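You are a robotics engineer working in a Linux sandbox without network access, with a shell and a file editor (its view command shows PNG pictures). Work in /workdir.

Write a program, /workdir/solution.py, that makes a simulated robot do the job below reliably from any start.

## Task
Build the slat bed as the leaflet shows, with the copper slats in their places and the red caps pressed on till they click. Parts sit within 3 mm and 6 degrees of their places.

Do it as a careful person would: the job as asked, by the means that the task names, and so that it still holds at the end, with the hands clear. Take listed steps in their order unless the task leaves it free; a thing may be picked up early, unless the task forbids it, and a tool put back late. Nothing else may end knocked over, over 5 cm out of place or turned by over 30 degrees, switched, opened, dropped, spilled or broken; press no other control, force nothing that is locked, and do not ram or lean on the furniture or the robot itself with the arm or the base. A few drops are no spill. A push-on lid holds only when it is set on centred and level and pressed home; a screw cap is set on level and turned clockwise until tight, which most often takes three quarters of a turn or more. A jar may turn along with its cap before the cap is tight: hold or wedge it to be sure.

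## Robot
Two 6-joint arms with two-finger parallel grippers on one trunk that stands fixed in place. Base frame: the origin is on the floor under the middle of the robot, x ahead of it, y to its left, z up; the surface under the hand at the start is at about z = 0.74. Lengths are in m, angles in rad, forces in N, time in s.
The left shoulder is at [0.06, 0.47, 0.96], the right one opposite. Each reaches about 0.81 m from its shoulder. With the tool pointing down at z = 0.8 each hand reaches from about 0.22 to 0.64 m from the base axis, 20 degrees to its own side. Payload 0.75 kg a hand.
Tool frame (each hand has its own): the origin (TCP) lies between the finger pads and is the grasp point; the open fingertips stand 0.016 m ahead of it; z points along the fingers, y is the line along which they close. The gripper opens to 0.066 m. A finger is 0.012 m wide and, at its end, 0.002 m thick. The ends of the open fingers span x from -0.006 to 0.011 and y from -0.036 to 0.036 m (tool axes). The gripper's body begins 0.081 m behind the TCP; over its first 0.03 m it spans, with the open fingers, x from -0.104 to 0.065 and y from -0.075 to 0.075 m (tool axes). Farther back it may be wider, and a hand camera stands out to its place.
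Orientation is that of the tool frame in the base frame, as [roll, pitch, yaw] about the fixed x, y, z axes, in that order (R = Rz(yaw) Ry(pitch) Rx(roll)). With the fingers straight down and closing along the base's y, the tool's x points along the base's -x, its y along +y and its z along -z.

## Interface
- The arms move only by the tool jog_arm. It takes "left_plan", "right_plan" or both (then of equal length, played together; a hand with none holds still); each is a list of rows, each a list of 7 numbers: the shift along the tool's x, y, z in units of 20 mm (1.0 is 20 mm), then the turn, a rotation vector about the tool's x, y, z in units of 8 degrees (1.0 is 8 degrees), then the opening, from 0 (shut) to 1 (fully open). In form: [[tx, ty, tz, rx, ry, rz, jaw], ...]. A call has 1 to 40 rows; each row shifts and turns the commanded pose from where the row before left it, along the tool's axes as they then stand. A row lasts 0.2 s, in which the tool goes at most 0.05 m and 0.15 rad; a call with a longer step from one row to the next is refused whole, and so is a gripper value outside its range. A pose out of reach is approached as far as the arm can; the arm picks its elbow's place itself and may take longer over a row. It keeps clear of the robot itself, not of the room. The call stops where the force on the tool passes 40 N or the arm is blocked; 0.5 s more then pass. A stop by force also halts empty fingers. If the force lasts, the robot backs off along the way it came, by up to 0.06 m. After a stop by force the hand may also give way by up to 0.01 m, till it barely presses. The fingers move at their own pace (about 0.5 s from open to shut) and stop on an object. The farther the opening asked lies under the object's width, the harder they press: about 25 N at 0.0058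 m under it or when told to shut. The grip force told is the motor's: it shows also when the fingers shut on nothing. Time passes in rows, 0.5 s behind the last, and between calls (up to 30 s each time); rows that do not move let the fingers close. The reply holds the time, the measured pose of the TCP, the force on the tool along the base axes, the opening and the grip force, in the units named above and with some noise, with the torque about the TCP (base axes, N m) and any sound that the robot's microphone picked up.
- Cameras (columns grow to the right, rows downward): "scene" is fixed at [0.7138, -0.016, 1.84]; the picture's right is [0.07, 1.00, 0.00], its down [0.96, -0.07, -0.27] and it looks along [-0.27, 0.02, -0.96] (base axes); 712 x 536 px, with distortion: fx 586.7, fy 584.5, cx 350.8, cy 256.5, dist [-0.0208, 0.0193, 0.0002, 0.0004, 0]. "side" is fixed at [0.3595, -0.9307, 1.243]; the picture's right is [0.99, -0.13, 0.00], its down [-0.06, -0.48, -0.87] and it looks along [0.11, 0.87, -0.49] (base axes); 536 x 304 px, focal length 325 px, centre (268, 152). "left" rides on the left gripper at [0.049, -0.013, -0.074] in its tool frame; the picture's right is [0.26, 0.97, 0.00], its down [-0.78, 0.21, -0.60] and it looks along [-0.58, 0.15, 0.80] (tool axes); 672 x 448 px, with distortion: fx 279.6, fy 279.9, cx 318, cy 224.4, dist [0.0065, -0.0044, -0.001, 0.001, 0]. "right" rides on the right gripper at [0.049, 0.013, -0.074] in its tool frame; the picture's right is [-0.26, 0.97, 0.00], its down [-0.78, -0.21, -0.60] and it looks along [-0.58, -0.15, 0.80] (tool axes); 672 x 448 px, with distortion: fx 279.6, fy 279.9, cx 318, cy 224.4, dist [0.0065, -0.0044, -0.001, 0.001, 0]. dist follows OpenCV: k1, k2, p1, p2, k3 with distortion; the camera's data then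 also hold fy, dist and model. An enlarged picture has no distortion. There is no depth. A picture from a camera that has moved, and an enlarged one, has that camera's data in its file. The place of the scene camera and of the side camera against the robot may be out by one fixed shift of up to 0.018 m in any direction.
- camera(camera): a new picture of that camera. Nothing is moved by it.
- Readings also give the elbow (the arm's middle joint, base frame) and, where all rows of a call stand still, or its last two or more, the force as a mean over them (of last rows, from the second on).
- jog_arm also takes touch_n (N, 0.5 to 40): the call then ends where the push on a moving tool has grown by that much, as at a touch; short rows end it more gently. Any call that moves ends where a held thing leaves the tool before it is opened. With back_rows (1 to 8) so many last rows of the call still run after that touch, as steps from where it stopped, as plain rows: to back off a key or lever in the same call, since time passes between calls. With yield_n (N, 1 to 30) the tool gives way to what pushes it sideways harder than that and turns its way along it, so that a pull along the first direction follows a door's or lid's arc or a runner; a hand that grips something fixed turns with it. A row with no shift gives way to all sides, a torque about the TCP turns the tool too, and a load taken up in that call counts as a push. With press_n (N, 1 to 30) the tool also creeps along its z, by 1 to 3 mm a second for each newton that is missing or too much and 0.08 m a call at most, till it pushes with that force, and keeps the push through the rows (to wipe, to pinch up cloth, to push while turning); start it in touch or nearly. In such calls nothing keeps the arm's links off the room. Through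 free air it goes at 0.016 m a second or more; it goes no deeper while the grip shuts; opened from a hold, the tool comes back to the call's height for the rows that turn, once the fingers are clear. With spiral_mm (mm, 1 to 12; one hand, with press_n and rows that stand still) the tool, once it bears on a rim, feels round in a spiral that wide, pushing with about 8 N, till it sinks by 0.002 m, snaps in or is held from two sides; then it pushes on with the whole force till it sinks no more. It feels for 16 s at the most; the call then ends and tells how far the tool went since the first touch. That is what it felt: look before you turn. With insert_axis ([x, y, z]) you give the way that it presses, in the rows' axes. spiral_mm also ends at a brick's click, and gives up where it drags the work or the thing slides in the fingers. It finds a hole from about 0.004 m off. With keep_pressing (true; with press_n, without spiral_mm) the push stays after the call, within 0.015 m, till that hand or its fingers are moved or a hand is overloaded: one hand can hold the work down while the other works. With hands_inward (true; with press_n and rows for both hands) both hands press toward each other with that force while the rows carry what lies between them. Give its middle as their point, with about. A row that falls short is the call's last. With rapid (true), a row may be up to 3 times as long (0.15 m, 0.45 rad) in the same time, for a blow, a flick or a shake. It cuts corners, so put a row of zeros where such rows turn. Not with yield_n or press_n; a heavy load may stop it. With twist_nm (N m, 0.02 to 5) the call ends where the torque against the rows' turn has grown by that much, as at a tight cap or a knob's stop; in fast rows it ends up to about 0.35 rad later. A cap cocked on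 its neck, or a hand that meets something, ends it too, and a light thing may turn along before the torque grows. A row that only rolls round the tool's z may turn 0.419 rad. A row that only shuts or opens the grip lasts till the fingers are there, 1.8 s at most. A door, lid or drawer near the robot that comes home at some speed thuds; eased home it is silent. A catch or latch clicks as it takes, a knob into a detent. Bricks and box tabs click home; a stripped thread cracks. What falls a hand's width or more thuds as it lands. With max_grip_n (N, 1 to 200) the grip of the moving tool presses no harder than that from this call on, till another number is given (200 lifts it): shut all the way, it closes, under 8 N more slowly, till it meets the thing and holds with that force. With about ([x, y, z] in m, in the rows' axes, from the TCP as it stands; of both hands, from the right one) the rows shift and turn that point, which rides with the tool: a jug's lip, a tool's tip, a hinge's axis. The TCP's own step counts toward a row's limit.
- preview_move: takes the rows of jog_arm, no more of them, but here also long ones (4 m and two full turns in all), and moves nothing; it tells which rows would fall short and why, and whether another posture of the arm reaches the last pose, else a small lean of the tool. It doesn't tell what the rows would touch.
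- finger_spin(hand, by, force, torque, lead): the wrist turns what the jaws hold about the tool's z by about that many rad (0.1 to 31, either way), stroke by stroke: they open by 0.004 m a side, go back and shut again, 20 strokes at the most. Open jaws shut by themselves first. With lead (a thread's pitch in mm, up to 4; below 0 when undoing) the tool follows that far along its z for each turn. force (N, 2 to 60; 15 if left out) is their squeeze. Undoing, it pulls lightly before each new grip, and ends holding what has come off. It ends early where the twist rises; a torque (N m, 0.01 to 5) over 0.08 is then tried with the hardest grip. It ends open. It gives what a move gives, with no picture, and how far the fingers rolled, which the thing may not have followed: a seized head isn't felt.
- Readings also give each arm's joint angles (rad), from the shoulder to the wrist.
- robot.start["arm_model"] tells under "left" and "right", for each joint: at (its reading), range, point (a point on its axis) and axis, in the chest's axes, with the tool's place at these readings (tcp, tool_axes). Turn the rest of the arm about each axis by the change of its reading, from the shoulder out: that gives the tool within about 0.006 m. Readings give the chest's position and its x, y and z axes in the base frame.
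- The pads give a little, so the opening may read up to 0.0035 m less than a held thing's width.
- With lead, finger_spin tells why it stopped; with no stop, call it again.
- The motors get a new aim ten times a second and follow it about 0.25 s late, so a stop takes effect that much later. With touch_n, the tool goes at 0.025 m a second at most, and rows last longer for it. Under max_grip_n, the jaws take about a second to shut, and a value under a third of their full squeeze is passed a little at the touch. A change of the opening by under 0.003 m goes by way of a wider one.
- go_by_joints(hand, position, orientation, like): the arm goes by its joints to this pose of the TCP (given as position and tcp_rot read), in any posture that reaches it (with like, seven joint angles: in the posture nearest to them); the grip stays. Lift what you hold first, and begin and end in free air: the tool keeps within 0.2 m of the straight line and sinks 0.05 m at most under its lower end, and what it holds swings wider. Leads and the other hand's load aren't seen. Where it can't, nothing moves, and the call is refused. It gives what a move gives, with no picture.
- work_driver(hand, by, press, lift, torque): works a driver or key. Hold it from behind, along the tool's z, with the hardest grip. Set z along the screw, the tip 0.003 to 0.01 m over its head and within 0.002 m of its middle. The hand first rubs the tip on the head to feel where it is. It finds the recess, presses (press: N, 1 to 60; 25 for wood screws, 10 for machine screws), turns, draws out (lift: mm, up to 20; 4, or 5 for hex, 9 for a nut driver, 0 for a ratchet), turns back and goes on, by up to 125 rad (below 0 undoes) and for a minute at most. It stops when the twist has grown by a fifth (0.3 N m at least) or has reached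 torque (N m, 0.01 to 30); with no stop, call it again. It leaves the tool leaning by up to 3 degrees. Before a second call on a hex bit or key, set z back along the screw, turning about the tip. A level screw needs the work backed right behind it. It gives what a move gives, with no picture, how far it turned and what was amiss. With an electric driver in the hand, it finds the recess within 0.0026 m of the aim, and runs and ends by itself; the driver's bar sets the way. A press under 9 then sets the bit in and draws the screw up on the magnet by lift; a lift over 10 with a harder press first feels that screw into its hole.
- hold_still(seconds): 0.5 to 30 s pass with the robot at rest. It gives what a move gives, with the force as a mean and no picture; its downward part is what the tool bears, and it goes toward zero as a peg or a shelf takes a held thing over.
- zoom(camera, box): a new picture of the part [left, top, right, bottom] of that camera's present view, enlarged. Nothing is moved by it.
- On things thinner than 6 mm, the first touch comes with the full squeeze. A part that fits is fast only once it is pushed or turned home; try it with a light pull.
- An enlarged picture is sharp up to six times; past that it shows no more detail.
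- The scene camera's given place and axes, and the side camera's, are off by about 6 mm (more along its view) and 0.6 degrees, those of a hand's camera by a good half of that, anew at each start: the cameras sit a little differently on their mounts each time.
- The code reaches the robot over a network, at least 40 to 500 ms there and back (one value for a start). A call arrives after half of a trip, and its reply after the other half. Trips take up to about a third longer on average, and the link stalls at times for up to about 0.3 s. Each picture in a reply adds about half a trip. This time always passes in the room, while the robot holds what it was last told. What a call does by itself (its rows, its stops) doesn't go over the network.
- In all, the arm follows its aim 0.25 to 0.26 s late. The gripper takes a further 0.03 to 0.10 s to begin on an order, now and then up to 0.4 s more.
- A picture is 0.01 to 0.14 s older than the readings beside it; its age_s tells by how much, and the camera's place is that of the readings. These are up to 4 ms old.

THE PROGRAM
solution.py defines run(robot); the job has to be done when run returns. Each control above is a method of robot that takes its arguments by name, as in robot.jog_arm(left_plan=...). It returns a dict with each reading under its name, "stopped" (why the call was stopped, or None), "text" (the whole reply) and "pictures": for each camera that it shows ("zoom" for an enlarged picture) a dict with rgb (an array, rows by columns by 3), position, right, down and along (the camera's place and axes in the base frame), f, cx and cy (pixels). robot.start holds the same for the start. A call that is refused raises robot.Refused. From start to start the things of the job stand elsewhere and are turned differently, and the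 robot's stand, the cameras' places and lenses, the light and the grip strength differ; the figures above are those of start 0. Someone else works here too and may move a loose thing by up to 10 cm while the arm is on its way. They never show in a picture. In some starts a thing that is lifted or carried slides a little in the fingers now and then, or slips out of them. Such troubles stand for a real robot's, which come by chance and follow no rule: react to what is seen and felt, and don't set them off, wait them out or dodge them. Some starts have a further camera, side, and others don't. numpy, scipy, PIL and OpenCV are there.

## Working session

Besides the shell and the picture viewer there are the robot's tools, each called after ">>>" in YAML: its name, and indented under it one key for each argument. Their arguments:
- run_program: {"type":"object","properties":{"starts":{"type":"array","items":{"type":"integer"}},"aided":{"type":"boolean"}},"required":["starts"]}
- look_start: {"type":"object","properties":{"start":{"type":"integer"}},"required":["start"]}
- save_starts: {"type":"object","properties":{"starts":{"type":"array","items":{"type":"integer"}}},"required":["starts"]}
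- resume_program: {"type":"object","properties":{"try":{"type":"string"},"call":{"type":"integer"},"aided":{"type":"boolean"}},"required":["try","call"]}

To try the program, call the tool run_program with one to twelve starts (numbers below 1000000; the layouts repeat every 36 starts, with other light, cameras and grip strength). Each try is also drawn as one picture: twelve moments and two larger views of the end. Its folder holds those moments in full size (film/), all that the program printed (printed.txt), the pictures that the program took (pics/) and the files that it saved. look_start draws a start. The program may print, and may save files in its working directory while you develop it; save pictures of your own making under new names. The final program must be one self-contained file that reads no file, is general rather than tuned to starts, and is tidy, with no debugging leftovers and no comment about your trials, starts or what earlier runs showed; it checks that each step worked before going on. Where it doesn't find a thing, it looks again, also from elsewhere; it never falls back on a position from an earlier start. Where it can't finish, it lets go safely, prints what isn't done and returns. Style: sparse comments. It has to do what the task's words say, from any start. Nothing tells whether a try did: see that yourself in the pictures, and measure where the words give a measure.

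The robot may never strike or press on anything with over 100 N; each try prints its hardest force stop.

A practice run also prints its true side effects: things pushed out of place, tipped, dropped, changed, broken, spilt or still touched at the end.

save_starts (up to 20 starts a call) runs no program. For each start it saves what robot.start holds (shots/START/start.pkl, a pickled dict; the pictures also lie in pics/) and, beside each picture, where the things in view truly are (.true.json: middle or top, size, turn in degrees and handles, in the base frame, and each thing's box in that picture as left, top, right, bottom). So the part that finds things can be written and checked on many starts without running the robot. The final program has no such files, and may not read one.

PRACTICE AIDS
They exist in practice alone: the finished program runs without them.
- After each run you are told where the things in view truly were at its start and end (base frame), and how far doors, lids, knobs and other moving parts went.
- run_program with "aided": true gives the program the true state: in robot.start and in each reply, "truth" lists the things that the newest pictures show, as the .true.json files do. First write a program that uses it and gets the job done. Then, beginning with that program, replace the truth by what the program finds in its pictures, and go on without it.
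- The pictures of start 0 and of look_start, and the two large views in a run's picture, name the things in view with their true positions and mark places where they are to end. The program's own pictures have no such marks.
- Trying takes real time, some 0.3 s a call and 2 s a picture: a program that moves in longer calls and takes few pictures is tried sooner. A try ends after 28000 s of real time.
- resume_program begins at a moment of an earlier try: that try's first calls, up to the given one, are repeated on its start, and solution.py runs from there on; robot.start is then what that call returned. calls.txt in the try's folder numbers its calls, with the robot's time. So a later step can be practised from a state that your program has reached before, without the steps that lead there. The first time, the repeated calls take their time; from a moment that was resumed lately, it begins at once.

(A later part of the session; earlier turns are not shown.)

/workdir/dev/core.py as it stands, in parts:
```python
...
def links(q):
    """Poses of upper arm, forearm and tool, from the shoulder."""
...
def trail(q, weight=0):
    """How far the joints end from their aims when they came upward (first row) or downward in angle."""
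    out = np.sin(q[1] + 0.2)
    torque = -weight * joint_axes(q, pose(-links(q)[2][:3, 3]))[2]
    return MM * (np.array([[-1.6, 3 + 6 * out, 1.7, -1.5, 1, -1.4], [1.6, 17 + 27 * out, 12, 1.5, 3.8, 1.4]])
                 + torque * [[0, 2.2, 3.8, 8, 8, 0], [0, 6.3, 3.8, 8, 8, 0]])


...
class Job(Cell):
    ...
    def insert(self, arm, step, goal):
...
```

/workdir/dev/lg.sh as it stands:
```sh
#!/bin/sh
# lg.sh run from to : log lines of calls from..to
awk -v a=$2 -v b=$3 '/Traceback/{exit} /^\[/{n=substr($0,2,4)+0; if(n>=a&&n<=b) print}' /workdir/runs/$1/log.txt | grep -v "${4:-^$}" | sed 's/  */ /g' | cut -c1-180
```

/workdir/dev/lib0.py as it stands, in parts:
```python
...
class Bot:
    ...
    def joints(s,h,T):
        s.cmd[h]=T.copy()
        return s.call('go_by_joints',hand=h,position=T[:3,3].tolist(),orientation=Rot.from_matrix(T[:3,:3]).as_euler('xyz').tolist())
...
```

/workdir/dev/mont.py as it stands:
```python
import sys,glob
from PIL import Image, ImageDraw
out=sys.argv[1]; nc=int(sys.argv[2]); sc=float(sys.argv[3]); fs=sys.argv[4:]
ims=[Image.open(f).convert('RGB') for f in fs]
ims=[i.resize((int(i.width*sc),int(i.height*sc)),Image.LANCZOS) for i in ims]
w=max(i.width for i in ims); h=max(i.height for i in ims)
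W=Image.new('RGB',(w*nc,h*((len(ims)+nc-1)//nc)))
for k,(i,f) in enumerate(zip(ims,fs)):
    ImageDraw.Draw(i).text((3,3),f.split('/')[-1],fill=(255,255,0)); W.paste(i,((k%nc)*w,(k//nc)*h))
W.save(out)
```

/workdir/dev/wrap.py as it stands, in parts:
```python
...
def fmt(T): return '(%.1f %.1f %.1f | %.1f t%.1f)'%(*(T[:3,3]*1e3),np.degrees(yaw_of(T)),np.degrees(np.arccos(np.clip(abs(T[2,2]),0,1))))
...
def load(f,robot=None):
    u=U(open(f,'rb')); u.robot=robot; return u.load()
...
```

```bash
cd /workdir; sh dev/lg.sh 021_start0 296 310; echo; sh dev/lg.sh 021_start3 80 90; echo; sh dev/lg.sh 021_start28 56 96 '\] \. \|] fit 0'; grep "end cap" runs/021_start0/log.txt
```

```text
[ 296] . jog r n40 F[-0.1 0.9 2.7] o15.0 
[ 297] . jog r n6 F[0.4 1.6 5.7] o15.0 err [-1. -0.2 1. ]
[ 297] release right 
[ 298] . jog r n4 F[1.3 4.2 0.7] o26.3 
[ 298] route cap (514.1 141.0 793.7 | 36.5 t0.1)
[ 298] -> route [('left', 3, '0.0 0.0')]
[ 298] take left cap (300.1 57.0 759.5 | 150.4 t0.0)
[ 298] poise left cap (-2.6 -1.5 19.5 | 30.0 t0.0)
[ 299] . jog r n40 F[11.1 -2.2 -0.5] o26.3 
[ 300] . jog r n28 F[ 1.5 -8.1 0.9] o26.3 err [ 0. -1.5 -0.7]
[ 301] . jog l n29 F[-3.5 9.4 -0.3] o66.0 err [ 1.2 0.3 -0.2]
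[ 302] fit 0302_128 left f280 cap:0.85/28 z2=0 d [-0.4 0.2 0. ] (297.1 58.8 740.0 | 120.4 t0.0) 0.1s
[ 302] grasp left cap cap (-2.6 -1.5 19.5 | 30.0 t0.0)
[ 303] . jog l n15 F[ 0.9 -1.3 4.2] o36.2 err [ 0.7 -1.1 0.8]
[ 303] miss [ 0.8 -1.1 0.7] [1.4 0.7]
[ 304] . jog l n4 F[-2. 3.3 2.9] o0.0 
[ 304] TROUBLE the fingers missed the cap

[ 80] . jog r n4 F[-1.6 -1.8 -4.6] o65.8 
[ 80] inspect right pan
[ 81] fit 0081_035 left f799 pan:0.86/214 fr:0.84/325 z2=1 d [-0.1 0.1 -0.1] (401.8 -35.1 747.4 | 7.3 t0.2) 0.1s
[ 82] fit 0082_036 right f280 pan:0.78/152 fr:0.90/287 z2=4 d [ 0.1 -0.1 -0.2] (401.9 -35.2 747.2 | 7.2 t0.2) 0.1s
[ 82] -> inspect (-0.2 0.6 7.0 | 0.1 t0.1) doubt 0.35
[ 82] CK 210.20
[ 82] fit comb
[ 82] route comb (395.5 17.8 749.4 | 7.1 t0.1)
[ 82] -> route [('right', 24, '0.0 0.0')]
[ 82] take right comb (486.7 -308.8 783.1 | -179.2 t10.1)
[ 82] poise right comb (1.2 0.0 34.0 | 180.0 t10.0)
[ 83] . jog r n13 F[ 9.3 3.9 -2.6] o65.8 err [ 1. -0.9 0.9]
[ 84] fit 0084_037 right f280 comb:0.72/188 tr:0.75/166 co:0.67/198 z2=3 d [-0.2 0. -0.1] (485.4 -309.0 749.1 | 0.7 t0.5) 0.1s
[ 84] grasp right comb comb (1.2 0.0 34.0 | 180.0 t10.0)
[ 85] . jog r n14 F[-6.5 -3.5 2.6] o20.3 err [-0.4 0.1 0.5]
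[ 85] miss [-0.4 0.2 0.6] [0.5 0.6]
[ 86] . jog r n4 F[-6.6 -2.6 4.3] o3.9 
[ 86] insert right comb (-0.0 54.0 9.1 | -0.0 t0.0)
[ 87] . jog r n28 F[0.4 0.2 3.2] o0.0 stopped in row 9 (right hand): the held thing left the tool; the commanded pose is now the measured one 
[ 87] TROUBLE stopped in row 9 (right hand): the held thing left the tool; the commanded pose is now the measured one

[ 56] . jog r n14 F[ 1.5 -0.6 3.4] o19.5 err [ 1.4 -0.2 1.6]
[ 56] miss [ 1.5 -0.1 1.4] [1.5 1.4]
[ 57] . jog r n4 F[3.8 1.1 5.5] o4.0 
[ 57] insert right comb (-0.0 54.0 9.1 | -0.0 t0.0)
[ 58] . jog r n31 F[0.6 0.4 0.9] o4.0 err [ 1.4 -0.1 1.4]
[ 58] watch left comb 
[ 58] inspect right comb
[ 59] fit 0059_029 left f758 comb:0.75/354 fr:0.75/365 z2=1 d [-0.2 0.7 0.1] (409.6 -152.1 804.8 | 90.7 t0.2) 0.1s
[ 60] fit 0060_030 right f280 comb:0.67/112 fr:0.93/158 z2=2 d [ 0.1 -0.2 -0.2] (409.7 -152.3 804.6 | 90.6 t0.1) 0.1s
[ 60] -> inspect (0.5 52.6 64.6 | -0.2 t0.1) doubt 0.45
[ 61] . jog r n9 F[-0.2 -0.1 2.3] o4.0 err [0.6 0.3 2.5]
[ 61] inspect right comb
[ 62] fit 0062_031 left f780 comb:0.74/340 fr:0.76/375 z2=16 d [-0.1 1. -0.1] (408.8 -151.7 776.7 | 90.7 t2.8) 0.1s
[ 63] fit 0063_032 right f280 comb:0.76/112 fr:0.89/128 z2=1 d [ 0.1 -0.1 -0.1] (408.9 -151.7 776.6 | 90.7 t2.8) 0.0s
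[ 63] -> inspect (1.1 53.5 36.7 | -0.1 t2.9) doubt 0.35
[ 64] . jog r n8 F[ 0.4 0.5 -8.9] o4.0 err [0.9 0.4 1.2]
[ 64] inspect right comb
[ 65] fit 0065_033 left f758 comb:0.74/355 fr:0.75/366 z2=0 d [-0.1 0.3 0.4] (409.3 -152.0 805.0 | 90.9 t0.4) 0.1s
[ 66] fit 0066_034 right f280 comb:0.68/112 fr:0.93/155 z2=1 d [ 0.3 -0.2 -0.2] (409.5 -152.2 804.8 | 90.9 t0.4) 0.0s
[ 66] -> inspect (0.6 52.8 64.8 | 0.1 t0.4) doubt 0.35
[ 67] . jog r n9 F[1.2 0.2 1.8] o4.0 err [0.8 0.2 2. ]
[ 67] inspect right comb
[ 68] fit 0068_035 left f779 comb:0.74/340 fr:0.76/371 z2=17 d [-0.1 1.1 -0.1] (409.2 -151.6 776.2 | 90.6 t3.1) 0.1s
[ 69] fit 0069_036 right f280 comb:0.79/110 fr:0.90/124 z2=1 d [-0.3 0.1 0.1] (408.9 -151.4 776.3 | 90.7 t3.1) 0.0s
[ 69] -> inspect (1.4 53.4 36.4 | -0.1 t3.1) doubt 0.32
[ 70] . jog r n8 F[ 0.5 0.9 -9.4] o4.0 err [ 0.7 -0.2 -0.4]
[ 70] inspect right comb
[ 71] fit 0071_037 left f759 comb:0.76/356 fr:0.76/363 z2=1 d [-0.1 0.1 0.4] (409.0 -152.7 803.4 | 90.7 t0.6) 0.1s
[ 72] fit 0072_038 right f280 comb:0.74/109 fr:0.93/151 z2=2 d [ 0.2 -0.2 -0.1] (409.2 -152.9 803.2 | 90.7 t0.6) 0.0s
[ 72] -> inspect (-0.1 53.1 63.3 | -0.1 t0.6) doubt 0.34
[ 73] . jog r n9 F[-0.6 0.4 2.3] o4.0 err [0.3 0.6 2.2]
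[ 73] inspect right comb
[ 74] fit 0074_039 left f779 comb:0.75/338 fr:0.76/374 z2=18 d [-0. 1.4 -0.2] (408.6 -150.6 776.3 | 90.7 t3.4) 0.2s
[ 75] fit 0075_040 right f280 comb:0.81/109 fr:0.90/120 z2=2 d [ 0.2 -0.1 -0.1] (408.8 -150.8 776.1 | 90.7 t3.4) 0.0s
[ 75] -> inspect (2.0 53.5 36.2 | -0.0 t3.4) doubt 0.31
[ 76] . jog r n8 F[ 0. -0.2 -7.5] o4.0 err [0.8 0. 0.9]
[ 76] inspect right comb
[ 77] fit 0077_041 left f759 comb:0.74/354 fr:0.76/367 z2=1 d [-0.1 0.1 0.3] (409.0 -152.6 804.5 | 90.9 t0.3) 0.1s
[ 78] fit 0078_042 right f280 comb:0.77/109 fr:0.92/148 z2=1 d [-0. -0. -0.] (409.0 -152.6 804.5 | 90.9 t0.4) 0.0s
[ 78] -> inspect (0.2 53.3 64.5 | 0.1 t0.4) doubt 0.34
[ 79] . jog r n9 F[-0.1 -1.4 2. ] o4.0 err [ 0.4 -0. 1.5]
[ 79] inspect right comb
[ 80] fit 0080_043 left f781 comb:0.74/336 fr:0.78/378 z2=18 d [-0. 1.2 -0.2] (408.7 -151.5 775.6 | 90.6 t3.3) 0.1s
[ 81] fit 0081_044 right f280 comb:0.81/108 fr:0.90/118 z2=1 d [0. 0. 0.] (408.8 -151.5 775.6 | 90.7 t3.3) 0.0s
[ 81] -> inspect (1.3 53.5 35.6 | -0.1 t3.3) doubt 0.31
[ 82] . jog r n8 F[-8.6 -8.6 -2.1] o4.0 err [-0.1 -0.4 -0.4]
[ 82] inspect right comb
[ 83] fit 0083_045 left f760 comb:0.75/352 fr:0.76/369 z2=1 d [-0. 0.2 0.3] (408.2 -153.0 803.2 | 90.9 t0.3) 0.1s
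[ 84] fit 0084_046 right f280 comb:0.74/109 fr:0.92/144 z2=1 d [ 0.1 -0.1 -0.1] (408.4 -153.1 803.1 | 90.9 t0.3) 0.0s
[ 84] -> inspect (-0.3 53.9 63.1 | 0.1 t0.3) doubt 0.34
[ 85] . jog r n9 F[ 0.5 -1.3 2. ] o4.0 err [0.4 0.5 2.1]
[ 85] inspect right comb
[ 86] fit 0086_047 left f781 comb:0.76/338 fr:0.78/374 z2=15 d [-0.1 1.2 -0. ] (408.6 -151.0 776.4 | 90.7 t3.2) 0.1s
[ 87] fit 0087_048 right f280 comb:0.83/106 fr:0.90/116 z2=1 d [ 0.1 -0.1 -0. ] (408.7 -151.0 776.3 | 90.7 t3.2) 0.0s
[ 87] -> inspect (1.8 53.6 36.4 | -0.0 t3.2) doubt 0.31
[ 88] . jog r n8 F[-7.9 -8.2 -1.9] o4.0 err [ 0.1 0.1 -0.9]
[ 88] inspect right comb
[ 89] fit 0089_049 left f760 comb:0.77/353 fr:0.76/371 z2=2 d [-0.2 -0.1 -0.1] (408.1 -152.7 802.2 | 90.8 t0.4) 0.1s
[ 90] fit 0090_050 right f280 comb:0.80/106 fr:0.92/139 z2=1 d [ 0.1 -0.1 -0.1] (408.2 -152.7 802.1 | 90.8 t0.4) 0.0s
[ 90] -> inspect (0.1 54.1 62.2 | 0.1 t0.4) doubt 0.34
[ 91] . jog r n9 F[-1.8 -2.2 1.4] o4.0 err [0.4 0. 1.7]
[ 91] inspect right comb
[ 92] fit 0092_051 left f781 comb:0.75/337 fr:0.78/370 z2=15 d [-0. 1.1 0.1] (408.7 -151.5 776.2 | 90.6 t3.1) 0.1s
[ 93] fit 0093_052 right f280 comb:0.81/112 fr:0.90/113 z2=0 d [ 0.1 -0. -0. ] (408.8 -151.5 776.1 | 90.6 t3.1) 0.0s
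[ 93] -> inspect (1.3 53.5 36.2 | -0.1 t3.1) doubt 0.31
[ 94] . jog r n8 F[ -8.7 -10. -2. ] o4.0 err [ 0.5 0.1 -0.8]
[ 94] TROUBLE the comb does not go in
[ 304] end cap (297.1 58.8 740.0 | 120.4 t0.0) 
[ 304] end cap (461.8 -524.6 740.0 | 0.4 t0.0) 
[ 304] end cap (542.8 -487.6 740.0 | 0.4 t0.0) 
[ 304] end cap (601.5 -495.8 740.0 | 0.4 t0.0) 
```

```bash
cd /workdir; python dev/mont.py /tmp/m.jpg 2 1 runs/021_start28/f/0059*.jpg runs/021_start28/f/0062*.jpg runs/021_start28/f/0060*.jpg runs/021_start28/f/0063*.jpg
```

```text
(no output)
```

View /tmp/m.jpg

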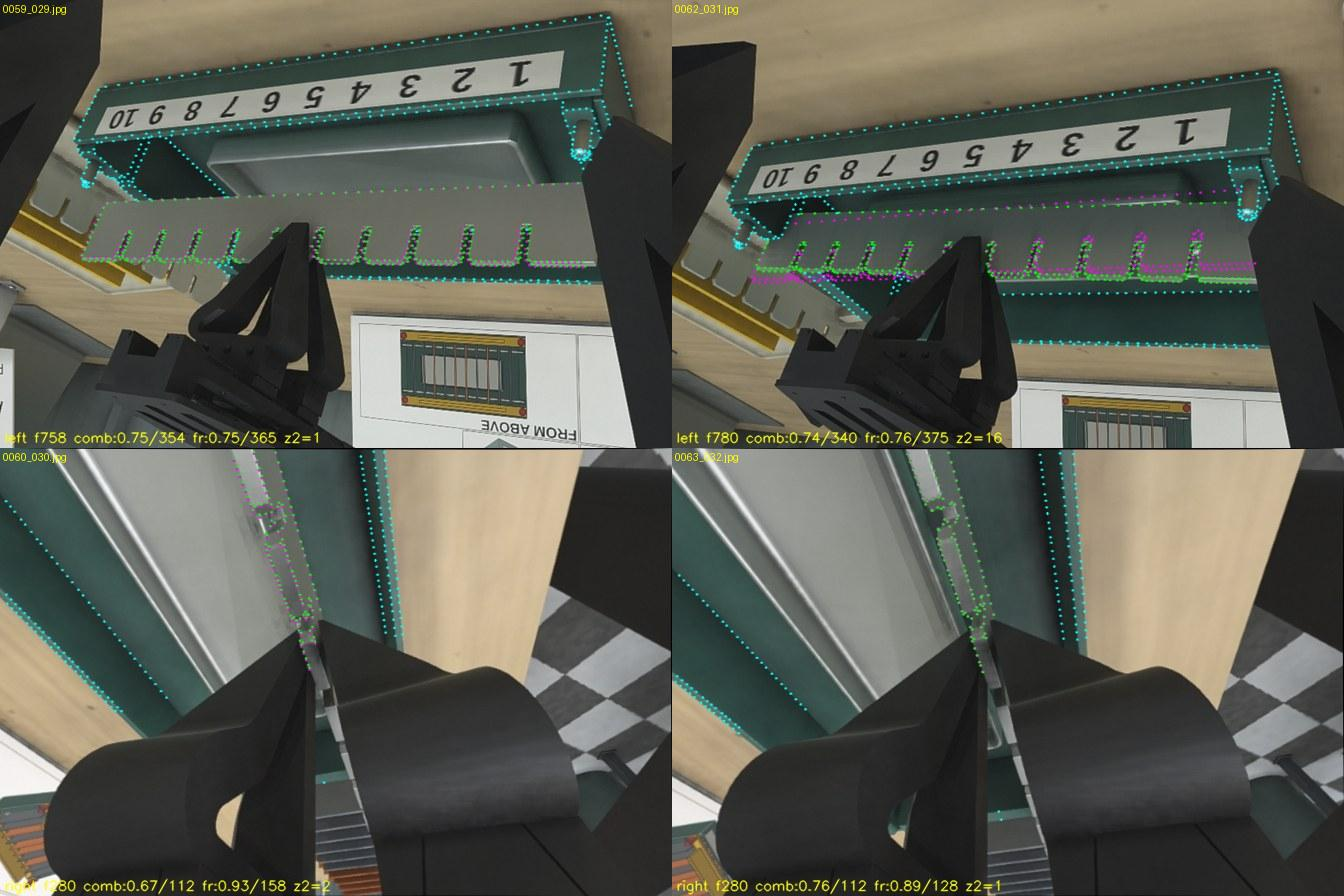

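```bash
cd /workdir; for r in 021_start0 021_start7; do echo $r; grep -E "insert|-> inspect|release|\] *fit [a-z]" runs/$r/log.txt | sed 's/  */ /g; s/-> inspect//; s/doubt//; s/\[ *\([0-9]*\)\]/\1/' | awk '/ fit /{printf "\n"; next} /insert/{printf "%s %s %s ", $1,$3,$4$5$6$7$8; next} /release/{printf " R "; next} {$1=""; printf "%s",$0}'; echo; done
```

```text
021_start0

42 right pan(-0.00.06.9|  (-1.4 2.3 19.1 | 0.2 t1.0) 0.42 (-0.7 -0.6 6.7 | 0.0 t0.1) 0.34 R  (-0.4 -0.2 6.9 | -0.1 t0.0) 0.29
58 right comb(-0.054.09.1|  (0.9 55.2 63.7 | 0.0 t0.3) 0.41 (0.4 53.8 33.4 | 0.0 t0.1) 0.34 R  (0.8 53.7 9.0 | 0.0 t0.4) 0.33
74 right comb(-0.0-54.09.1|  (0.9 -52.9 63.8 | 0.1 t0.2) 0.42 (-0.3 -53.8 34.0 | -0.0 t0.2) 0.32 R  (0.4 -54.1 9.3 | -0.1 t0.6) 0.33
90 left copperslat(-65.00.029.6  (-65.0 0.8 57.1 | -89.9 t1.0) 0.33 (-64.8 -0.3 35.2 | -90.1 t0.2) 0.26 R  (-64.9 -0.2 30.1 | -90.2 t0.1) 0.23
110 left copperslat(-13.0-0.029.6  (-12.3 -1.2 61.1 | -90.1 t0.6) 0.30 (-12.8 -0.7 35.8 | -90.2 t0.3) 0.24 R  (-12.7 -0.6 29.9 | -90.3 t0.3) 0.23
126 left copperslat(13.0-0.029.6  (12.0 0.5 60.4 | -90.2 t0.5) 0.30 (13.5 -0.1 35.7 | -90.2 t0.0) 0.23 R  (13.4 -0.4 29.9 | -90.2 t0.3) 0.23
142 left copperslat(65.00.029.6  (64.4 1.3 57.8 | -90.2 t0.7) 0.30 (66.1 -0.5 36.5 | -90.2 t0.1) 0.24 R  (65.9 -0.7 29.9 | -90.2 t0.2) 0.22
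158 left steelslat(-117.0-0.029.6  (-117.2 3.3 55.7 | -89.8 t0.9) 0.30 (-116.2 0.8 35.4 | -90.3 t0.5) 0.24 R  (-116.6 0.6 31.1 | -90.1 t2.7) 0.23
178 left steelslat(-91.00.029.6  (-91.2 -2.4 61.0 | -90.3 t0.5) 0.30 (-90.5 -0.1 35.2 | -90.2 t0.2) 0.24 R  (-90.6 -0.9 30.0 | -90.3 t0.2) 0.22
194 left steelslat(-39.00.029.6  (-39.5 -0.3 59.3 | -90.0 t0.1) 0.30 (-38.1 -0.3 35.8 | -90.0 t0.4) 0.24 R  (-38.3 -0.9 29.9 | -90.0 t0.2) 0.23
210 left steelslat(39.0-0.029.6  (38.8 -0.6 61.5 | -90.0 t0.5) 0.31 (39.5 0.3 36.2 | -89.9 t0.7) 0.26 R  (39.4 0.3 30.6 | -89.9 t3.4) 0.23
226 left steelslat(91.0-0.029.6  (90.9 0.4 58.7 | -90.3 t0.6) 0.30 (91.5 -0.2 35.7 | -90.2 t0.0) 0.26 R  (91.4 -0.2 30.0 | -90.2 t0.0) 0.23
243 left steelslat(117.0-0.029.6  (116.1 4.0 53.6 | -89.9 t1.1) 0.30 (117.6 1.2 32.0 | -89.9 t0.4) 0.25 R  (117.7 0.8 29.9 | -90.1 t0.3) 0.25
259 right fence(-0.076.049.4|  (-0.1 76.9 80.0 | 0.3 t0.3) 0.23 (0.7 76.3 58.3 | -0.1 t0.5) 0.36 R  (0.4 76.2 50.2 | 0.0 t0.1) 0.35
279 right fence(0.0-76.049.4|  (1.2 -74.4 81.3 | 0.0 t0.3) 0.44 (0.2 -76.0 58.7 | 0.0 t0.5) 0.35 R  (0.7 -76.0 49.9 | 0.1 t0.1) 0.37
 R 
021_start7

70 right pan(-0.00.06.9|  (-2.3 -2.1 17.6 | 179.5 t1.2) 0.42 (-0.3 0.0 7.4 | -179.6 t0.1) 0.36 R  (-0.4 -0.0 7.1 | -179.4 t0.1) 0.31
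97 left comb(-0.054.09.1|  (-0.5 54.7 61.6 | 180.0 t0.8) 0.37 (0.6 53.6 36.0 | 180.0 t0.5) 0.32 R  (-0.4 53.0 9.4 | 179.9 t1.5) 0.42
119 right comb(-0.0-54.09.1|  (0.9 -56.4 60.3 | -0.1 t0.2) 0.37 (0.7 -53.4 34.3 | -0.0 t0.4) 0.30 R  (0.6 -53.6 9.3 | -0.0 t0.2) 0.44
138 left copperslat(-65.00.029.6  (-65.9 0.4 59.0 | -90.1 t0.7) 0.36 (-65.1 0.2 36.7 | -89.8 t0.2) 0.28 R  (-64.7 0.0 29.8 | -89.7 t0.1) 0.21
158 left copperslat(-13.0-0.029.6  (-12.6 0.6 55.2 | -89.7 t0.1) 0.34 (-12.9 -0.2 34.6 | -89.8 t0.1) 0.26 R  (-12.5 -0.1 29.8 | -89.7 t0.3) 0.25
175 left copperslat(13.0-0.029.6  (13.7 0.3 61.1 | -90.2 t0.6) 0.33 (13.5 -0.8 35.9 | -89.7 t0.2) 0.25 R  (13.7 -0.4 29.9 | -89.7 t0.2) 0.25
199 right copperslat(65.0-0.029.6  (65.1 -1.0 57.4 | 89.7 t2.3) 0.41 (65.7 -0.1 35.2 | 90.2 t0.5) 0.33 R  (65.3 -0.4 30.0 | 90.3 t0.1) 0.29
216 left steelslat(-117.00.029.6  (-118.0 0.2 60.7 | -89.9 t0.3) 0.30 (-117.0 -0.9 37.1 | -89.8 t0.2) 0.25 R  (-116.7 0.1 30.0 | -89.7 t0.2) 0.22
233 left steelslat(-91.0-0.029.6  (-90.6 -2.0 63.4 | -90.0 t0.4) 0.33 (-90.9 -0.3 36.1 | -89.9 t0.4) 0.28 R  (-90.4 -0.9 30.0 | -89.5 t0.2) 0.24
249 left steelslat(-39.00.029.6  (-39.0 -1.0 61.2 | -90.2 t0.1) 0.35 (-39.4 0.7 33.6 | -89.8 t0.2) 0.26 R  (-38.4 0.3 29.9 | -89.6 t0.1) 0.23
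266 left steelslat(39.00.029.6  (38.5 1.7 59.5 | -90.5 t0.6) 0.37 (38.9 1.3 35.2 | -90.2 t0.4) 0.29 R  (39.2 1.1 30.0 | -90.1 t0.1) 0.26
293 right steelslat(91.0-0.029.6  (90.7 -0.7 58.9 | -90.1 t0.3) 0.25 (91.0 -1.1 35.0 | -89.7 t0.3) 0.21 R  (91.4 -0.4 30.0 | -89.6 t0.1) 0.25
319 right steelslat(117.0-0.029.6  (117.3 -0.1 56.9 | -90.2 t1.8) 0.25 (117.9 -1.4 40.6 | -90.1 t1.4) 0.21 (116.4 -2.1 57.4 | -89.7 t4.3) 0.21 (117.5 2.0 39.2 | -89.7 t2.3) 0.19 (118.5 -2.0 60.6 | -90.0 t0.4) 0.22 (117.3 -1.2 36.4 | -89.9 t0.4) 0.18 R  (117.6 0.1 30.0 | -89.7 t0.6) 0.24
361 left fence(0.076.049.4|  (0.5 74.4 80.5 | 179.9 t0.3) 0.40 (3.8 74.8 66.0 | -179.9 t0.3) 0.39 (1.8 74.1 84.7 | -180.0 t0.4) 0.35 (3.6 74.5 66.0 | 179.8 t0.2) 0.35 (0.9 72.1 84.4 | 179.5 t0.6) 0.45 (3.3 74.3 66.0 | -180.0 t0.5) 0.35 (1.4 72.7 83.9 | 179.8 t0.6) 0.44 (2.3 74.3 65.9 | 179.9 t0.3) 0.35 (2.2 73.5 85.5 | -180.0 t0.9) 0.44 (3.0 74.6 66.0 | 179.9 t0.5) 0.35 (2.6 72.9 85.3 | -180.0 t1.0) 0.44 (0.4 75.9 59.3 | -180.0 t0.4) 0.35 R  (0.3 76.1 49.9 | 180.0 t0.1) 0.38
415 right fence(-0.0-76.049.4|  (-0.5 -77.3 79.0 | 0.0 t0.3) 0.35 (1.6 -74.1 65.9 | 0.1 t0.3) 0.32 (2.6 -73.7 84.4 | 0.1 t1.2) 0.33 (1.5 -73.9 65.9 | 0.0 t0.4) 0.31 (0.9 -74.4 82.3 | 0.0 t0.6) 0.32 (1.4 -73.8 66.0 | 0.1 t0.6) 0.30 (1.6 -74.7 84.2 | 0.0 t0.7) 0.32 (1.1 -73.9 65.8 | -0.0 t0.4) 0.30 (1.1 -74.8 82.8 | -0.0 t0.7) 0.31 (0.7 -74.6 59.1 | -0.2 t0.4) 0.30 R  (0.1 -74.3 58.1 | -0.4 t3.1) 0.33
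```

```bash
cd /workdir; cat dev/t23.py; sh dev/lg.sh 021_start7 360 392 'fit 0\|\] inspect' | cut -c1-100
```

```text
import sys,pickle; sys.path.insert(0,'/workdir/dev')
from core import *
np.set_printoptions(suppress=True,linewidth=220,precision=1)
for run in sys.argv[1:]:
    for n,side,g,q0,held,who,q,aim in pickle.load(open(run+'/moves.pkl','rb')):
        if not held: continue
        at=links(q)[2][:3,3]; tau=-joint_axes(q,pose(-at))[2]
        print(n,held[:5],who[:6],'q-g',(q-g)*1e3,'dq',((q-q0)*1e3).round(),'e',(q-aim)*1e3,'lever',(tau*1e3).round()[[1,2,3,4]])
[ 360] . jog r n4 F[ 3.2 2. -0.1] o23.8 
[ 361] . jog r n9 F[-2.6 -1.2 -4.7] o23.8 err [ 1.9 -0.6 2.2]
[ 361] insert left fence (0.0 76.0 49.4 | -180.0 t0.0)
[ 362] . jog l n14 F[0.3 1.2 1.8] o5.3 err [ 0.9 -0.9 1.5]
[ 362] watch right fence 
[ 363] . jog r n25 F[5. 3.8 0.4] o66.0 err [ 0.9 0.5 -0.5]
[ 363] inspect left fence
[ 366] -> inspect (0.5 74.4 80.5 | 179.9 t0.3) doubt 0.40
[ 367] . jog l n8 F[-3.4 1.5 8.5] o5.3 err [ 3.3 -2. 8.7]
[ 367] inspect left fence
[ 369] -> inspect (3.8 74.8 66.0 | -179.9 t0.3) doubt 0.39
[ 370] . jog l n7 F[ 6.3 -9.2 -8.4] o5.3 err [ 0.8 -2.1 4.7]
[ 370] inspect left fence
[ 373] -> inspect (1.8 74.1 84.7 | -180.0 t0.4) doubt 0.35
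[ 374] . jog l n8 F[-1.1 3.6 7.1] o5.3 err [ 2.6 -2.4 9. ]
[ 374] inspect left fence
[ 377] -> inspect (3.6 74.5 66.0 | 179.8 t0.2) doubt 0.35
[ 378] . jog l n7 F[ 4.4 -8.8 -7.7] o5.3 err [-0. -3.5 4.2]
[ 378] inspect left fence
[ 380] -> inspect (0.9 72.1 84.4 | 179.5 t0.6) doubt 0.45
[ 381] . jog l n8 F[-3.5 4.3 9.3] o5.3 err [ 2.3 -2.2 8.9]
[ 381] inspect left fence
[ 384] -> inspect (3.3 74.3 66.0 | -180.0 t0.5) doubt 0.35
[ 385] . jog l n7 F[ 6.8 -8.3 -7.5] o5.3 err [ 0. -3. 4.]
[ 385] inspect left fence
[ 387] -> inspect (1.4 72.7 83.9 | 179.8 t0.6) doubt 0.44
[ 388] . jog l n8 F[-3.5 4.9 8.2] o5.4 err [ 1.4 -2.3 8.6]
[ 388] inspect left fence
[ 391] -> inspect (2.3 74.3 65.9 | 179.9 t0.3) doubt 0.35
[ 392] . jog l n7 F[ 6.4 -8.2 -8.2] o5.4 err [ 1.5 -2.5 5.4]
[ 392] inspect left fence
```

```bash
cd /workdir; cat > dev/t26.py <<'EOF'
import sys,pickle,collections; sys.path.insert(0,'/workdir/dev')
from core import *
np.set_printoptions(suppress=True,linewidth=220,precision=1)
W={'pan':1.3,'comb':3.2,'slat':1.2,'fence':3.2,'':0,'cap':0}
for run in sys.argv[1:]:
    G=collections.defaultdict(list)
    for n,side,g,q0,held,who,q,aim in pickle.load(open('runs/'+run+'/moves.pkl','rb')):
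        held=held.split()[-1] if held else ''
        if who in('slide','press'): continue
        err=(links(q)[2]-links(g)[2])[:3,3]
        if held and who=='insert' and err[2]>0.006: continue
        lag=g-aim; tr=trail(g,W[held])
        for j in range(6):
            d=np.argmin(abs(tr[:,j]-lag[j]))
            if abs(tr[d,j]-lag[j])<1e-5: G[side,held,j,d].append((q-g)[j]*1e3)
    print(run)
    for side in('left','right'):
        for held in W:
            if any(G[side,held,1,d] for d in(0,1)):
                print(' ',side[0],'%5s'%held,' | '.join(' '.join('%4.1f±%3.1f'%(np.mean(G[side,held,j,d]),np.std(G[side,held,j,d])) if G[side,held,j,d] else '    -   ' for d in(0,1)) for j in range(6)),len(G[side,held,1,0]),len(G[side,held,1,1]))
EOF
python dev/t26.py 021_start0 021_start7 021_start28 021_start3
```

```text
021_start0
  l  slat -0.1±1.4     -    | -0.2±3.0     -    |  0.5±5.5     -    | -0.7±1.2  0.3±1.8 |     -    -0.3±4.9 |  0.6±1.3  2.0±2.4 30 0
  l       -1.6±2.1  1.1±1.8 | -0.2±1.9  0.6±2.9 | -1.1±2.9 -1.9±4.4 | -0.9±3.5  3.8±2.5 | -0.1±3.4  0.3±4.6 | -2.4±3.3  1.9±4.8 17 22
  r   pan     -        -    | -0.1±1.8     -    |  3.2±0.6     -    |     -     2.3±2.7 |     -     1.0±0.2 | -3.0±2.3     -    2 0
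  r  comb     -    -1.5±0.0 |  1.1±3.0     -    | -3.2±5.7     -    |     -     1.7±1.2 |     -     2.3±5.3 | -1.9±1.0     -    6 0
  r fence     -     0.1±0.1 | -2.5±1.2     -    | -1.7±3.4     -    |     -     1.8±2.9 |     -     2.1±3.9 | -2.2±2.3     -    6 0
  r       -0.0±1.6  0.3±1.7 | -1.5±2.4 -0.5±3.4 |  0.4±3.1 -1.0±5.9 |  0.4±2.3  4.2±5.3 | -2.3±5.4  1.8±4.4 | -5.8±4.9  1.0±3.9 12 17
  r   cap     -        -    | -8.4±0.0     -    |     -        -    |     -    -0.6±0.0 |     -    -9.7±0.0 | -3.1±0.0     -    1 0
021_start7
  l  comb  0.9±0.0     -    | -2.1±2.5     -    | -2.4±4.4     -    | -4.8±4.7     -    |     -     1.9±2.6 |     -     4.7±4.8 3 0
  l  slat -0.8±0.9  2.3±0.9 | -1.7±3.5 -0.4±0.0 |  0.5±6.3  1.0±0.4 | -0.2±2.5  2.9±3.9 | -1.0±0.0 -1.0±5.9 | -0.5±4.2 -1.8±2.5 23 1
  l fence  0.5±1.5 -0.0±0.7 | -3.1±2.9 -5.8±0.4 | -5.3±1.7     -    | -7.1±7.7 -5.0±9.2 | -4.6±3.3  1.4±3.6 |  3.0±10.1  5.2±7.0 3 5
  l       -0.6±1.4  2.5±3.7 | -1.3±2.4  0.9±3.0 | -2.4±5.4  3.2±4.6 | -1.0±4.0  1.2±4.7 | -4.0±3.2 -3.2±7.0 |  0.7±3.7  1.6±4.0 28 29
  r   pan     -     1.5±0.3 | -3.2±2.2     -    | -2.7±0.0  8.0±0.0 | -3.4±1.0     -    |     -    -2.1±2.1 |     -     0.2±4.0 2 0
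  r  comb  0.7±0.0 -2.6±0.0 | -2.1±3.5     -    |  0.2±5.6 21.5±0.0 |     -     1.6±2.0 | -15.3±0.0  0.6±4.3 | -1.3±1.1     -    4 0
  r  slat -3.4±0.0  0.6±1.3 | -3.2±2.8 -2.4±0.1 |  1.3±4.2  2.8±4.5 | -3.9±5.3  0.7±0.0 | -4.1±0.0 -2.1±3.1 | -6.0±0.0  0.1±6.1 11 2
  r fence -1.7±0.6  0.8±0.0 | -2.5±2.9 -7.6±2.2 |  0.7±5.2 -2.8±0.0 | -6.5±0.0  1.0±1.4 | -5.0±5.1  0.6±4.9 | -1.7±2.7     -    3 4
  r       -2.5±4.7  1.4±1.8 | -1.6±2.7  0.5±3.6 | -1.4±5.8  4.8±5.6 | -4.6±4.1  1.4±4.4 | -4.9±4.4 -4.5±6.2 | -4.7±5.0  2.9±5.9 20 24
021_start28
  l       -2.5±1.2  2.0±1.8 | -0.4±1.1 -0.1±1.2 |  0.6±2.3 -1.1±3.4 | -3.7±5.3  1.4±4.9 | -2.1±2.8  0.5±0.2 | -1.4±5.6  2.2±4.3 3 3
  r   pan -0.7±0.1     -    | -0.3±1.1     -    | -2.4±2.9     -    |  0.4±0.0  0.9±0.0 |     -     1.4±4.0 | -1.0±0.0  0.6±0.0 2 0
  r  comb -1.3±1.1     -    | -2.3±2.2 -1.1±0.1 | -1.2±2.7  0.7±2.6 | -1.5±0.1  2.2±2.7 | -2.8±2.3  1.6±4.1 | -1.9±3.1  2.0±0.4 10 2
  r       -2.6±0.3  1.0±1.4 | -1.4±1.8 -1.8±2.8 | -0.2±1.4  1.5±3.0 | -1.3±2.7  4.4±0.3 | -3.2±1.8 -1.9±3.1 | -3.4±2.8 -1.1±4.0 7 3
021_start3
  l        0.1±0.7  7.9±8.3 | -1.0±5.0  2.7±2.4 | -5.2±4.7  6.2±8.7 |  0.5±4.2  4.2±3.6 | -4.5±4.5 -1.7±5.5 | -1.9±3.2 -12.0±16.6 7 6
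  r   pan  3.2±0.0     -    | -2.8±1.6     -    |  2.7±2.1     -    |  1.7±0.0     -    |     -    -0.3±0.6 |  5.1±0.0 -1.3±0.0 2 0
  r       -16.5±17.7 -0.9±1.8 |  0.3±2.3 -1.6±2.6 | -3.6±1.9  4.2±4.7 | -2.6±2.7 -3.5±9.7 | -3.9±4.2 -3.2±6.0 | -19.9±13.6  2.9±5.8 8 8
```

```bash
cd /workdir; sh dev/lg.sh 021_start7 444 456 | cut -c1-150; ls runs/021_start7/f/*.jpg | tail -6;  python dev/mont.py /tmp/m.jpg 2 1 $(ls runs/021_start7/f/*.jpg | tail -4)
```

```text
[ 444] fit 0444_189 left f766 fence:0.87/221 fr:0.86/185 co:0.00/0 co:0.85/182 fe:0.84/204 z2=0 d [ 0.5 -0.1 0.1] (421.0 -82.6 821.3 | -17.7 t1.3) 0.2
[ 445] fit 0445_190 right f280 fence:0.79/126 fr:0.86/11 co:0.69/60 co:0.79/61 fe:0.72/118 z2=3 d [ 0. -0. 0.] (421.0 -82.6 821.3 | -17.7 t1.4) 0.1s
[ 445] -> inspect (1.1 -74.8 82.8 | -0.0 t0.7) doubt 0.31
[ 446] . jog r n8 F[ 0.3 -0.4 2.3] o5.6 err [1.5 1.1 2.7]
[ 446] inspect right fence
[ 447] fit 0447_191 left f778 fence:0.43/197 fr:0.85/204 co:0.83/4 co:0.84/182 fe:0.84/210 z2=2 d [-0.4 0.1 -0.7] (421.3 -82.1 797.6 | -17.9 t1.0) 0.1
[ 448] fit 0448_192 right f280 fence:0.57/126 fr:0.81/40 co:0.74/60 co:0.76/59 fe:0.71/55 z2=8 d [-0.1 -0.2 0. ] (421.2 -82.3 797.6 | -17.9 t1.1) 0.1s
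[ 448] -> inspect (0.7 -74.6 59.1 | -0.2 t0.4) doubt 0.30
[ 449] . jog r n5 F[-6.6 -6.9 13.4] o5.6 err [0.3 0.4 9.6]
[ 449] release right 
[ 450] . jog r n4 F[1.8 1.1 3.3] o11.8 
[ 451] . jog r n10 F[ 0.6 1. -5. ] o11.8 err [ 0.2 -0.6 -1.3]
[ 452] . jog r n4 F[ 3.3 3.6 -4. ] o65.5 
[ 452] inspect right fence
[ 453] fit 0453_193 left f779 fence:0.90/212 fr:0.86/204 co:0.88/5 co:0.84/182 fe:0.85/211 z2=18 d [-1.1 0.2 0.6] (420.4 -81.7 796.7 | -17.2 t1.9) 0.2
[ 454] fit 0454_194 right f280 fence:0.84/251 fr:0.93/65 co:0.73/51 co:0.71/70 fe:0.73/70 z2=6 d [ 0.3 -0.1 -0. ] (420.7 -81.8 796.6 | -18.1 t2.3) 0.1
[ 454] -> inspect (0.1 -74.3 58.1 | -0.4 t3.1) doubt 0.33
[ 454] TROUBLE the fence does not sit right
runs/021_start7/f/0444_189.jpg
runs/021_start7/f/0445_190.jpg
runs/021_start7/f/0447_191.jpg
runs/021_start7/f/0448_192.jpg
runs/021_start7/f/0453_193.jpg
runs/021_start7/f/0454_194.jpg
```

View /tmp/m.jpg

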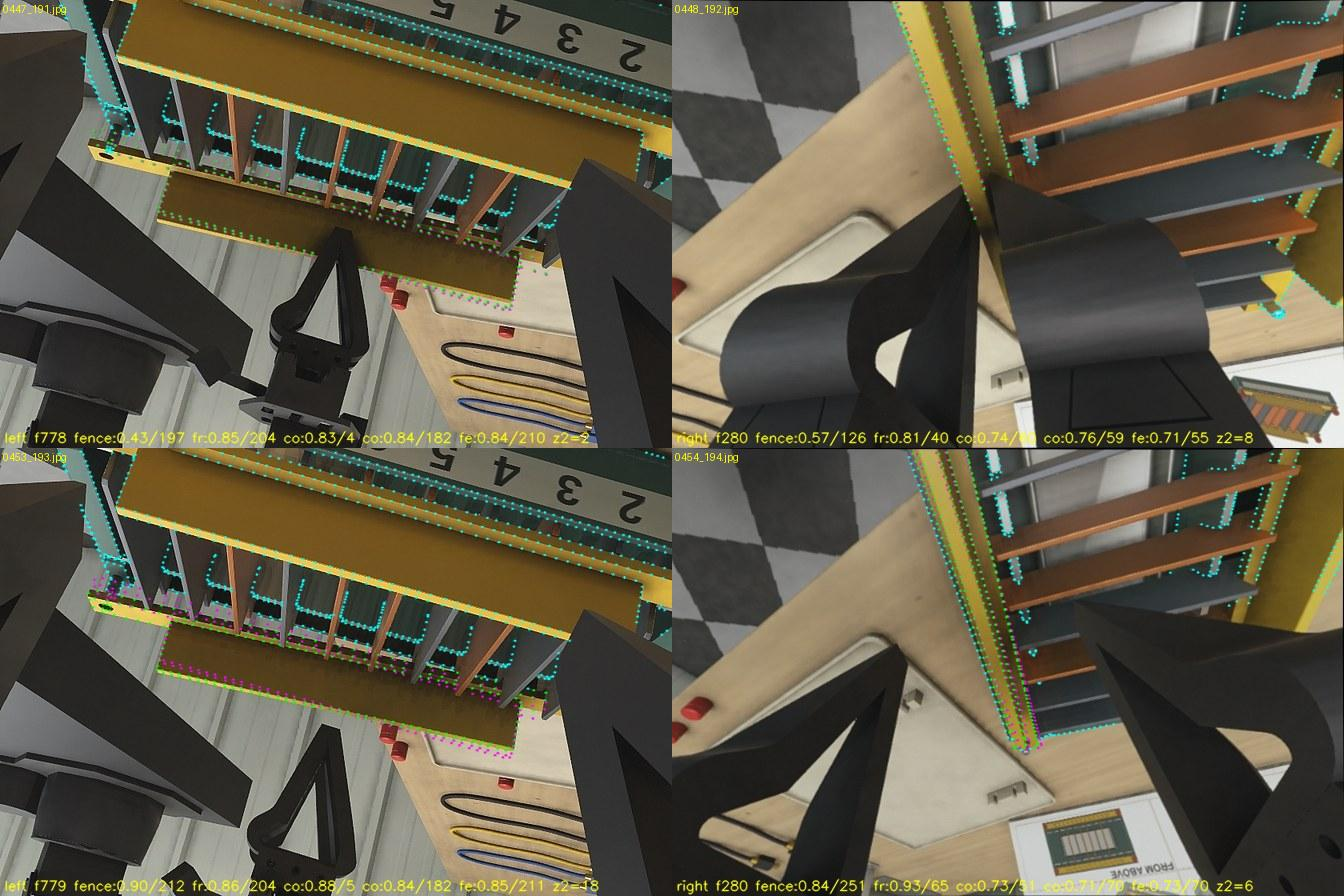

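```bash
cd /workdir; sh dev/lg.sh 021_start0 287 298 | cut -c1-150; ls runs/021_start0/film | tail -5;  python dev/mont.py /tmp/m.jpg 2 1 $(ls runs/021_start0/f/*.jpg | tail -2) $(ls runs/021_start0/film/* | tail -2)
```

```text
[ 287] . jog r n4 F[-4. -4.4 -0.2] o11.7 
[ 288] . jog r n9 F[ 3.7 4.1 -4.6] o11.7 err [ 0. -0.2 -0.7]
[ 289] . jog r n4 F[-5. -3.5 -1.2] o66.1 
[ 289] inspect right fence
[ 290] fit 0290_125 left f851 fence:0.84/122 fr:0.75/114 co:0.52/24 co:0.75/41 fe:0.76/191 z2=3 d [-0.3 0.2 -0.8] (490.2 -65.4 790.1 | 36.9 t1.0) 0.2s
[ 291] fit 0291_126 right f280 fence:0.83/252 fr:0.95/43 co:0.72/39 co:0.77/52 fe:0.70/50 z2=2 d [ 0. -0.4 -0.2] (490.3 -65.7 789.8 | 36.7 t0.1) 0.2s
[ 291] -> inspect (0.7 -76.0 49.9 | 0.1 t0.1) doubt 0.37
[ 291] CK 558.10
[ 291] fit cap
[ 291] route cap (514.1 141.0 793.7 | 36.5 t0.1)
[ 291] -> route None
[ 291] route cap (514.1 141.0 793.7 | 36.5 t0.1)
[ 291] -> route None
[ 291] route cap (514.1 141.0 793.7 | 36.5 t0.1)
[ 291] -> route None
[ 291] route cap (514.1 141.0 793.7 | 36.5 t0.1)
[ 291] -> route None
[ 291] move_cap cap 
[ 291] route cap (298.5 58.6 740.0 | 0.0 t0.0)
[ 291] -> route [('right', 2, '0.0 0.0')]
[ 291] take right cap (393.5 -416.7 764.8 | -119.6 t10.0)
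[ 291] poise right cap (2.3 4.1 19.8 | -120.0 t10.0)
[ 292] . jog r n17 F[ 5.2 1. -3.1] o66.1 err [-0.4 1. 0.2]
[ 293] fit 0293_127 right f280 cap:0.77/28 z2=0 d [ 0.2 0.2 -0. ] (391.4 -420.6 745.0 | 0.4 t0.0) 0.2s
[ 293] grasp right cap cap (2.3 4.1 19.8 | -120.0 t10.0)
[ 294] . jog r n15 F[-0.2 0.4 4.3] o36.0 err [0.3 0.5 1. ]
[ 294] miss [0.4 0.6 1. ] [0.7 1. ]
[ 295] . jog r n4 F[1.3 0.7 2.7] o15.0 
[ 295] set_down right (298.5 58.6 740.0 | 120.0 t0.0)
[ 296] . jog r n40 F[-0.1 0.9 2.7] o15.0 
[ 297] . jog r n6 F[0.4 1.6 5.7] o15.0 err [-1. -0.2 1. ]
[ 297] release right 
[ 298] . jog r n4 F[1.3 4.2 0.7] o26.3 
[ 298] route cap (514.1 141.0 793.7 | 36.5 t0.1)
[ 298] -> route [('left', 3, '0.0 0.0')]
[ 298] take left cap (300.1 57.0 759.5 | 150.4 t0.0)
[ 298] poise left cap (-2.6 -1.5 19.5 | 30.0 t0.0)
07_249s.png
08_314s.png
09_391s.png
10_493s.png
11_608s.png
```

View /tmp/m.jpg

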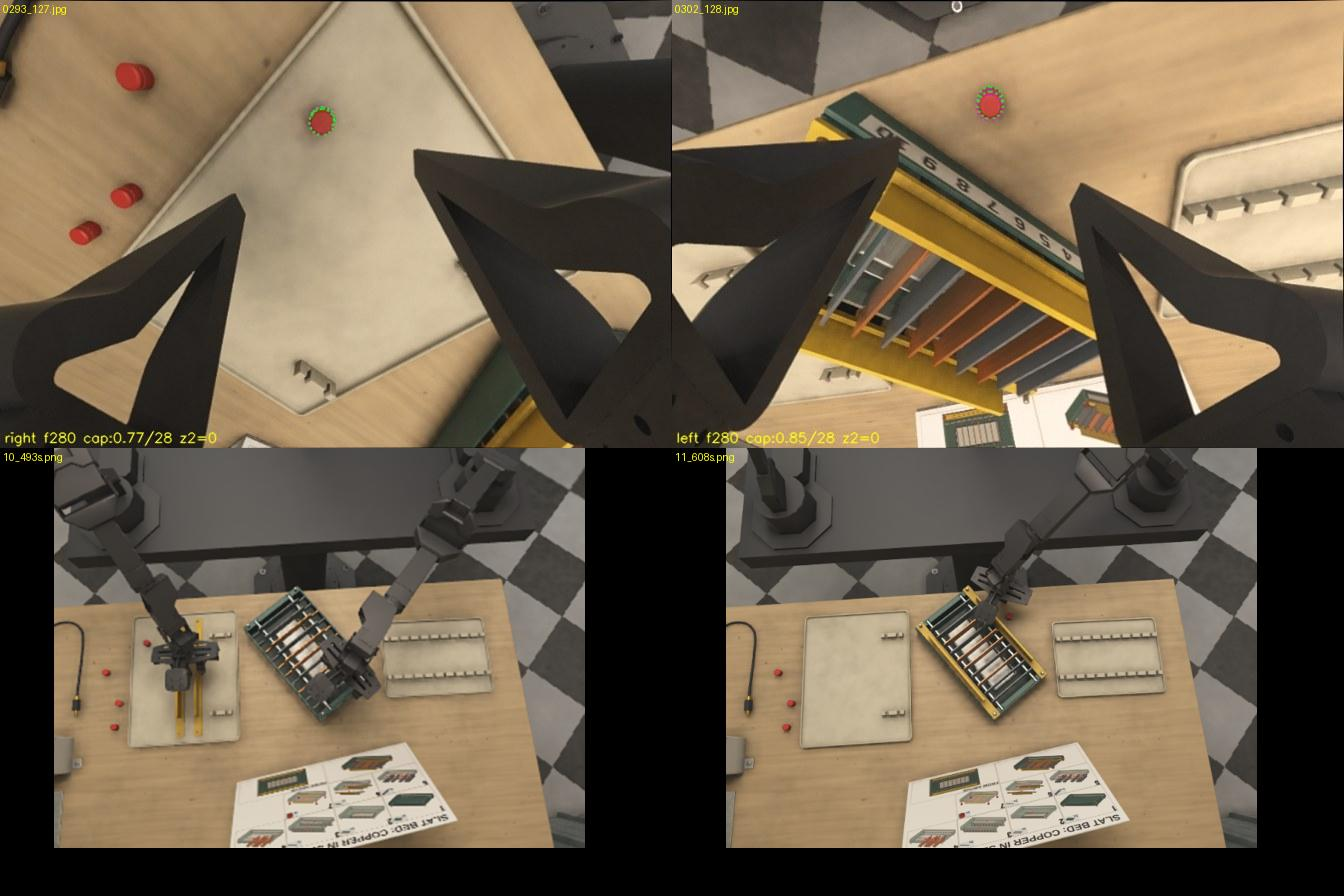

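```bash
cd /workdir; python - <<'EOF'
import cv2,sys
sys.path.insert(0,'dev')
import wrap; from wrap import *
job=load('runs/021_start0/end.pkl'); print(job.edge, fmt(job.arms[0].T), job.arms[0].joints.error*1e3)
im=cv2.imread('runs/021_start0/film.png'); print(im.shape)
h,w=im.shape[:2]
cv2.imwrite('/tmp/m.jpg',im[int(h*0.55):])
EOF
```

```text
0.2685000000000001 (299.4 56.6 758.9 | 150.4 t0.0) [ 3.2 -7.  -2.2  2.6 67.4 46.2]
(1000, 1280, 3)
```

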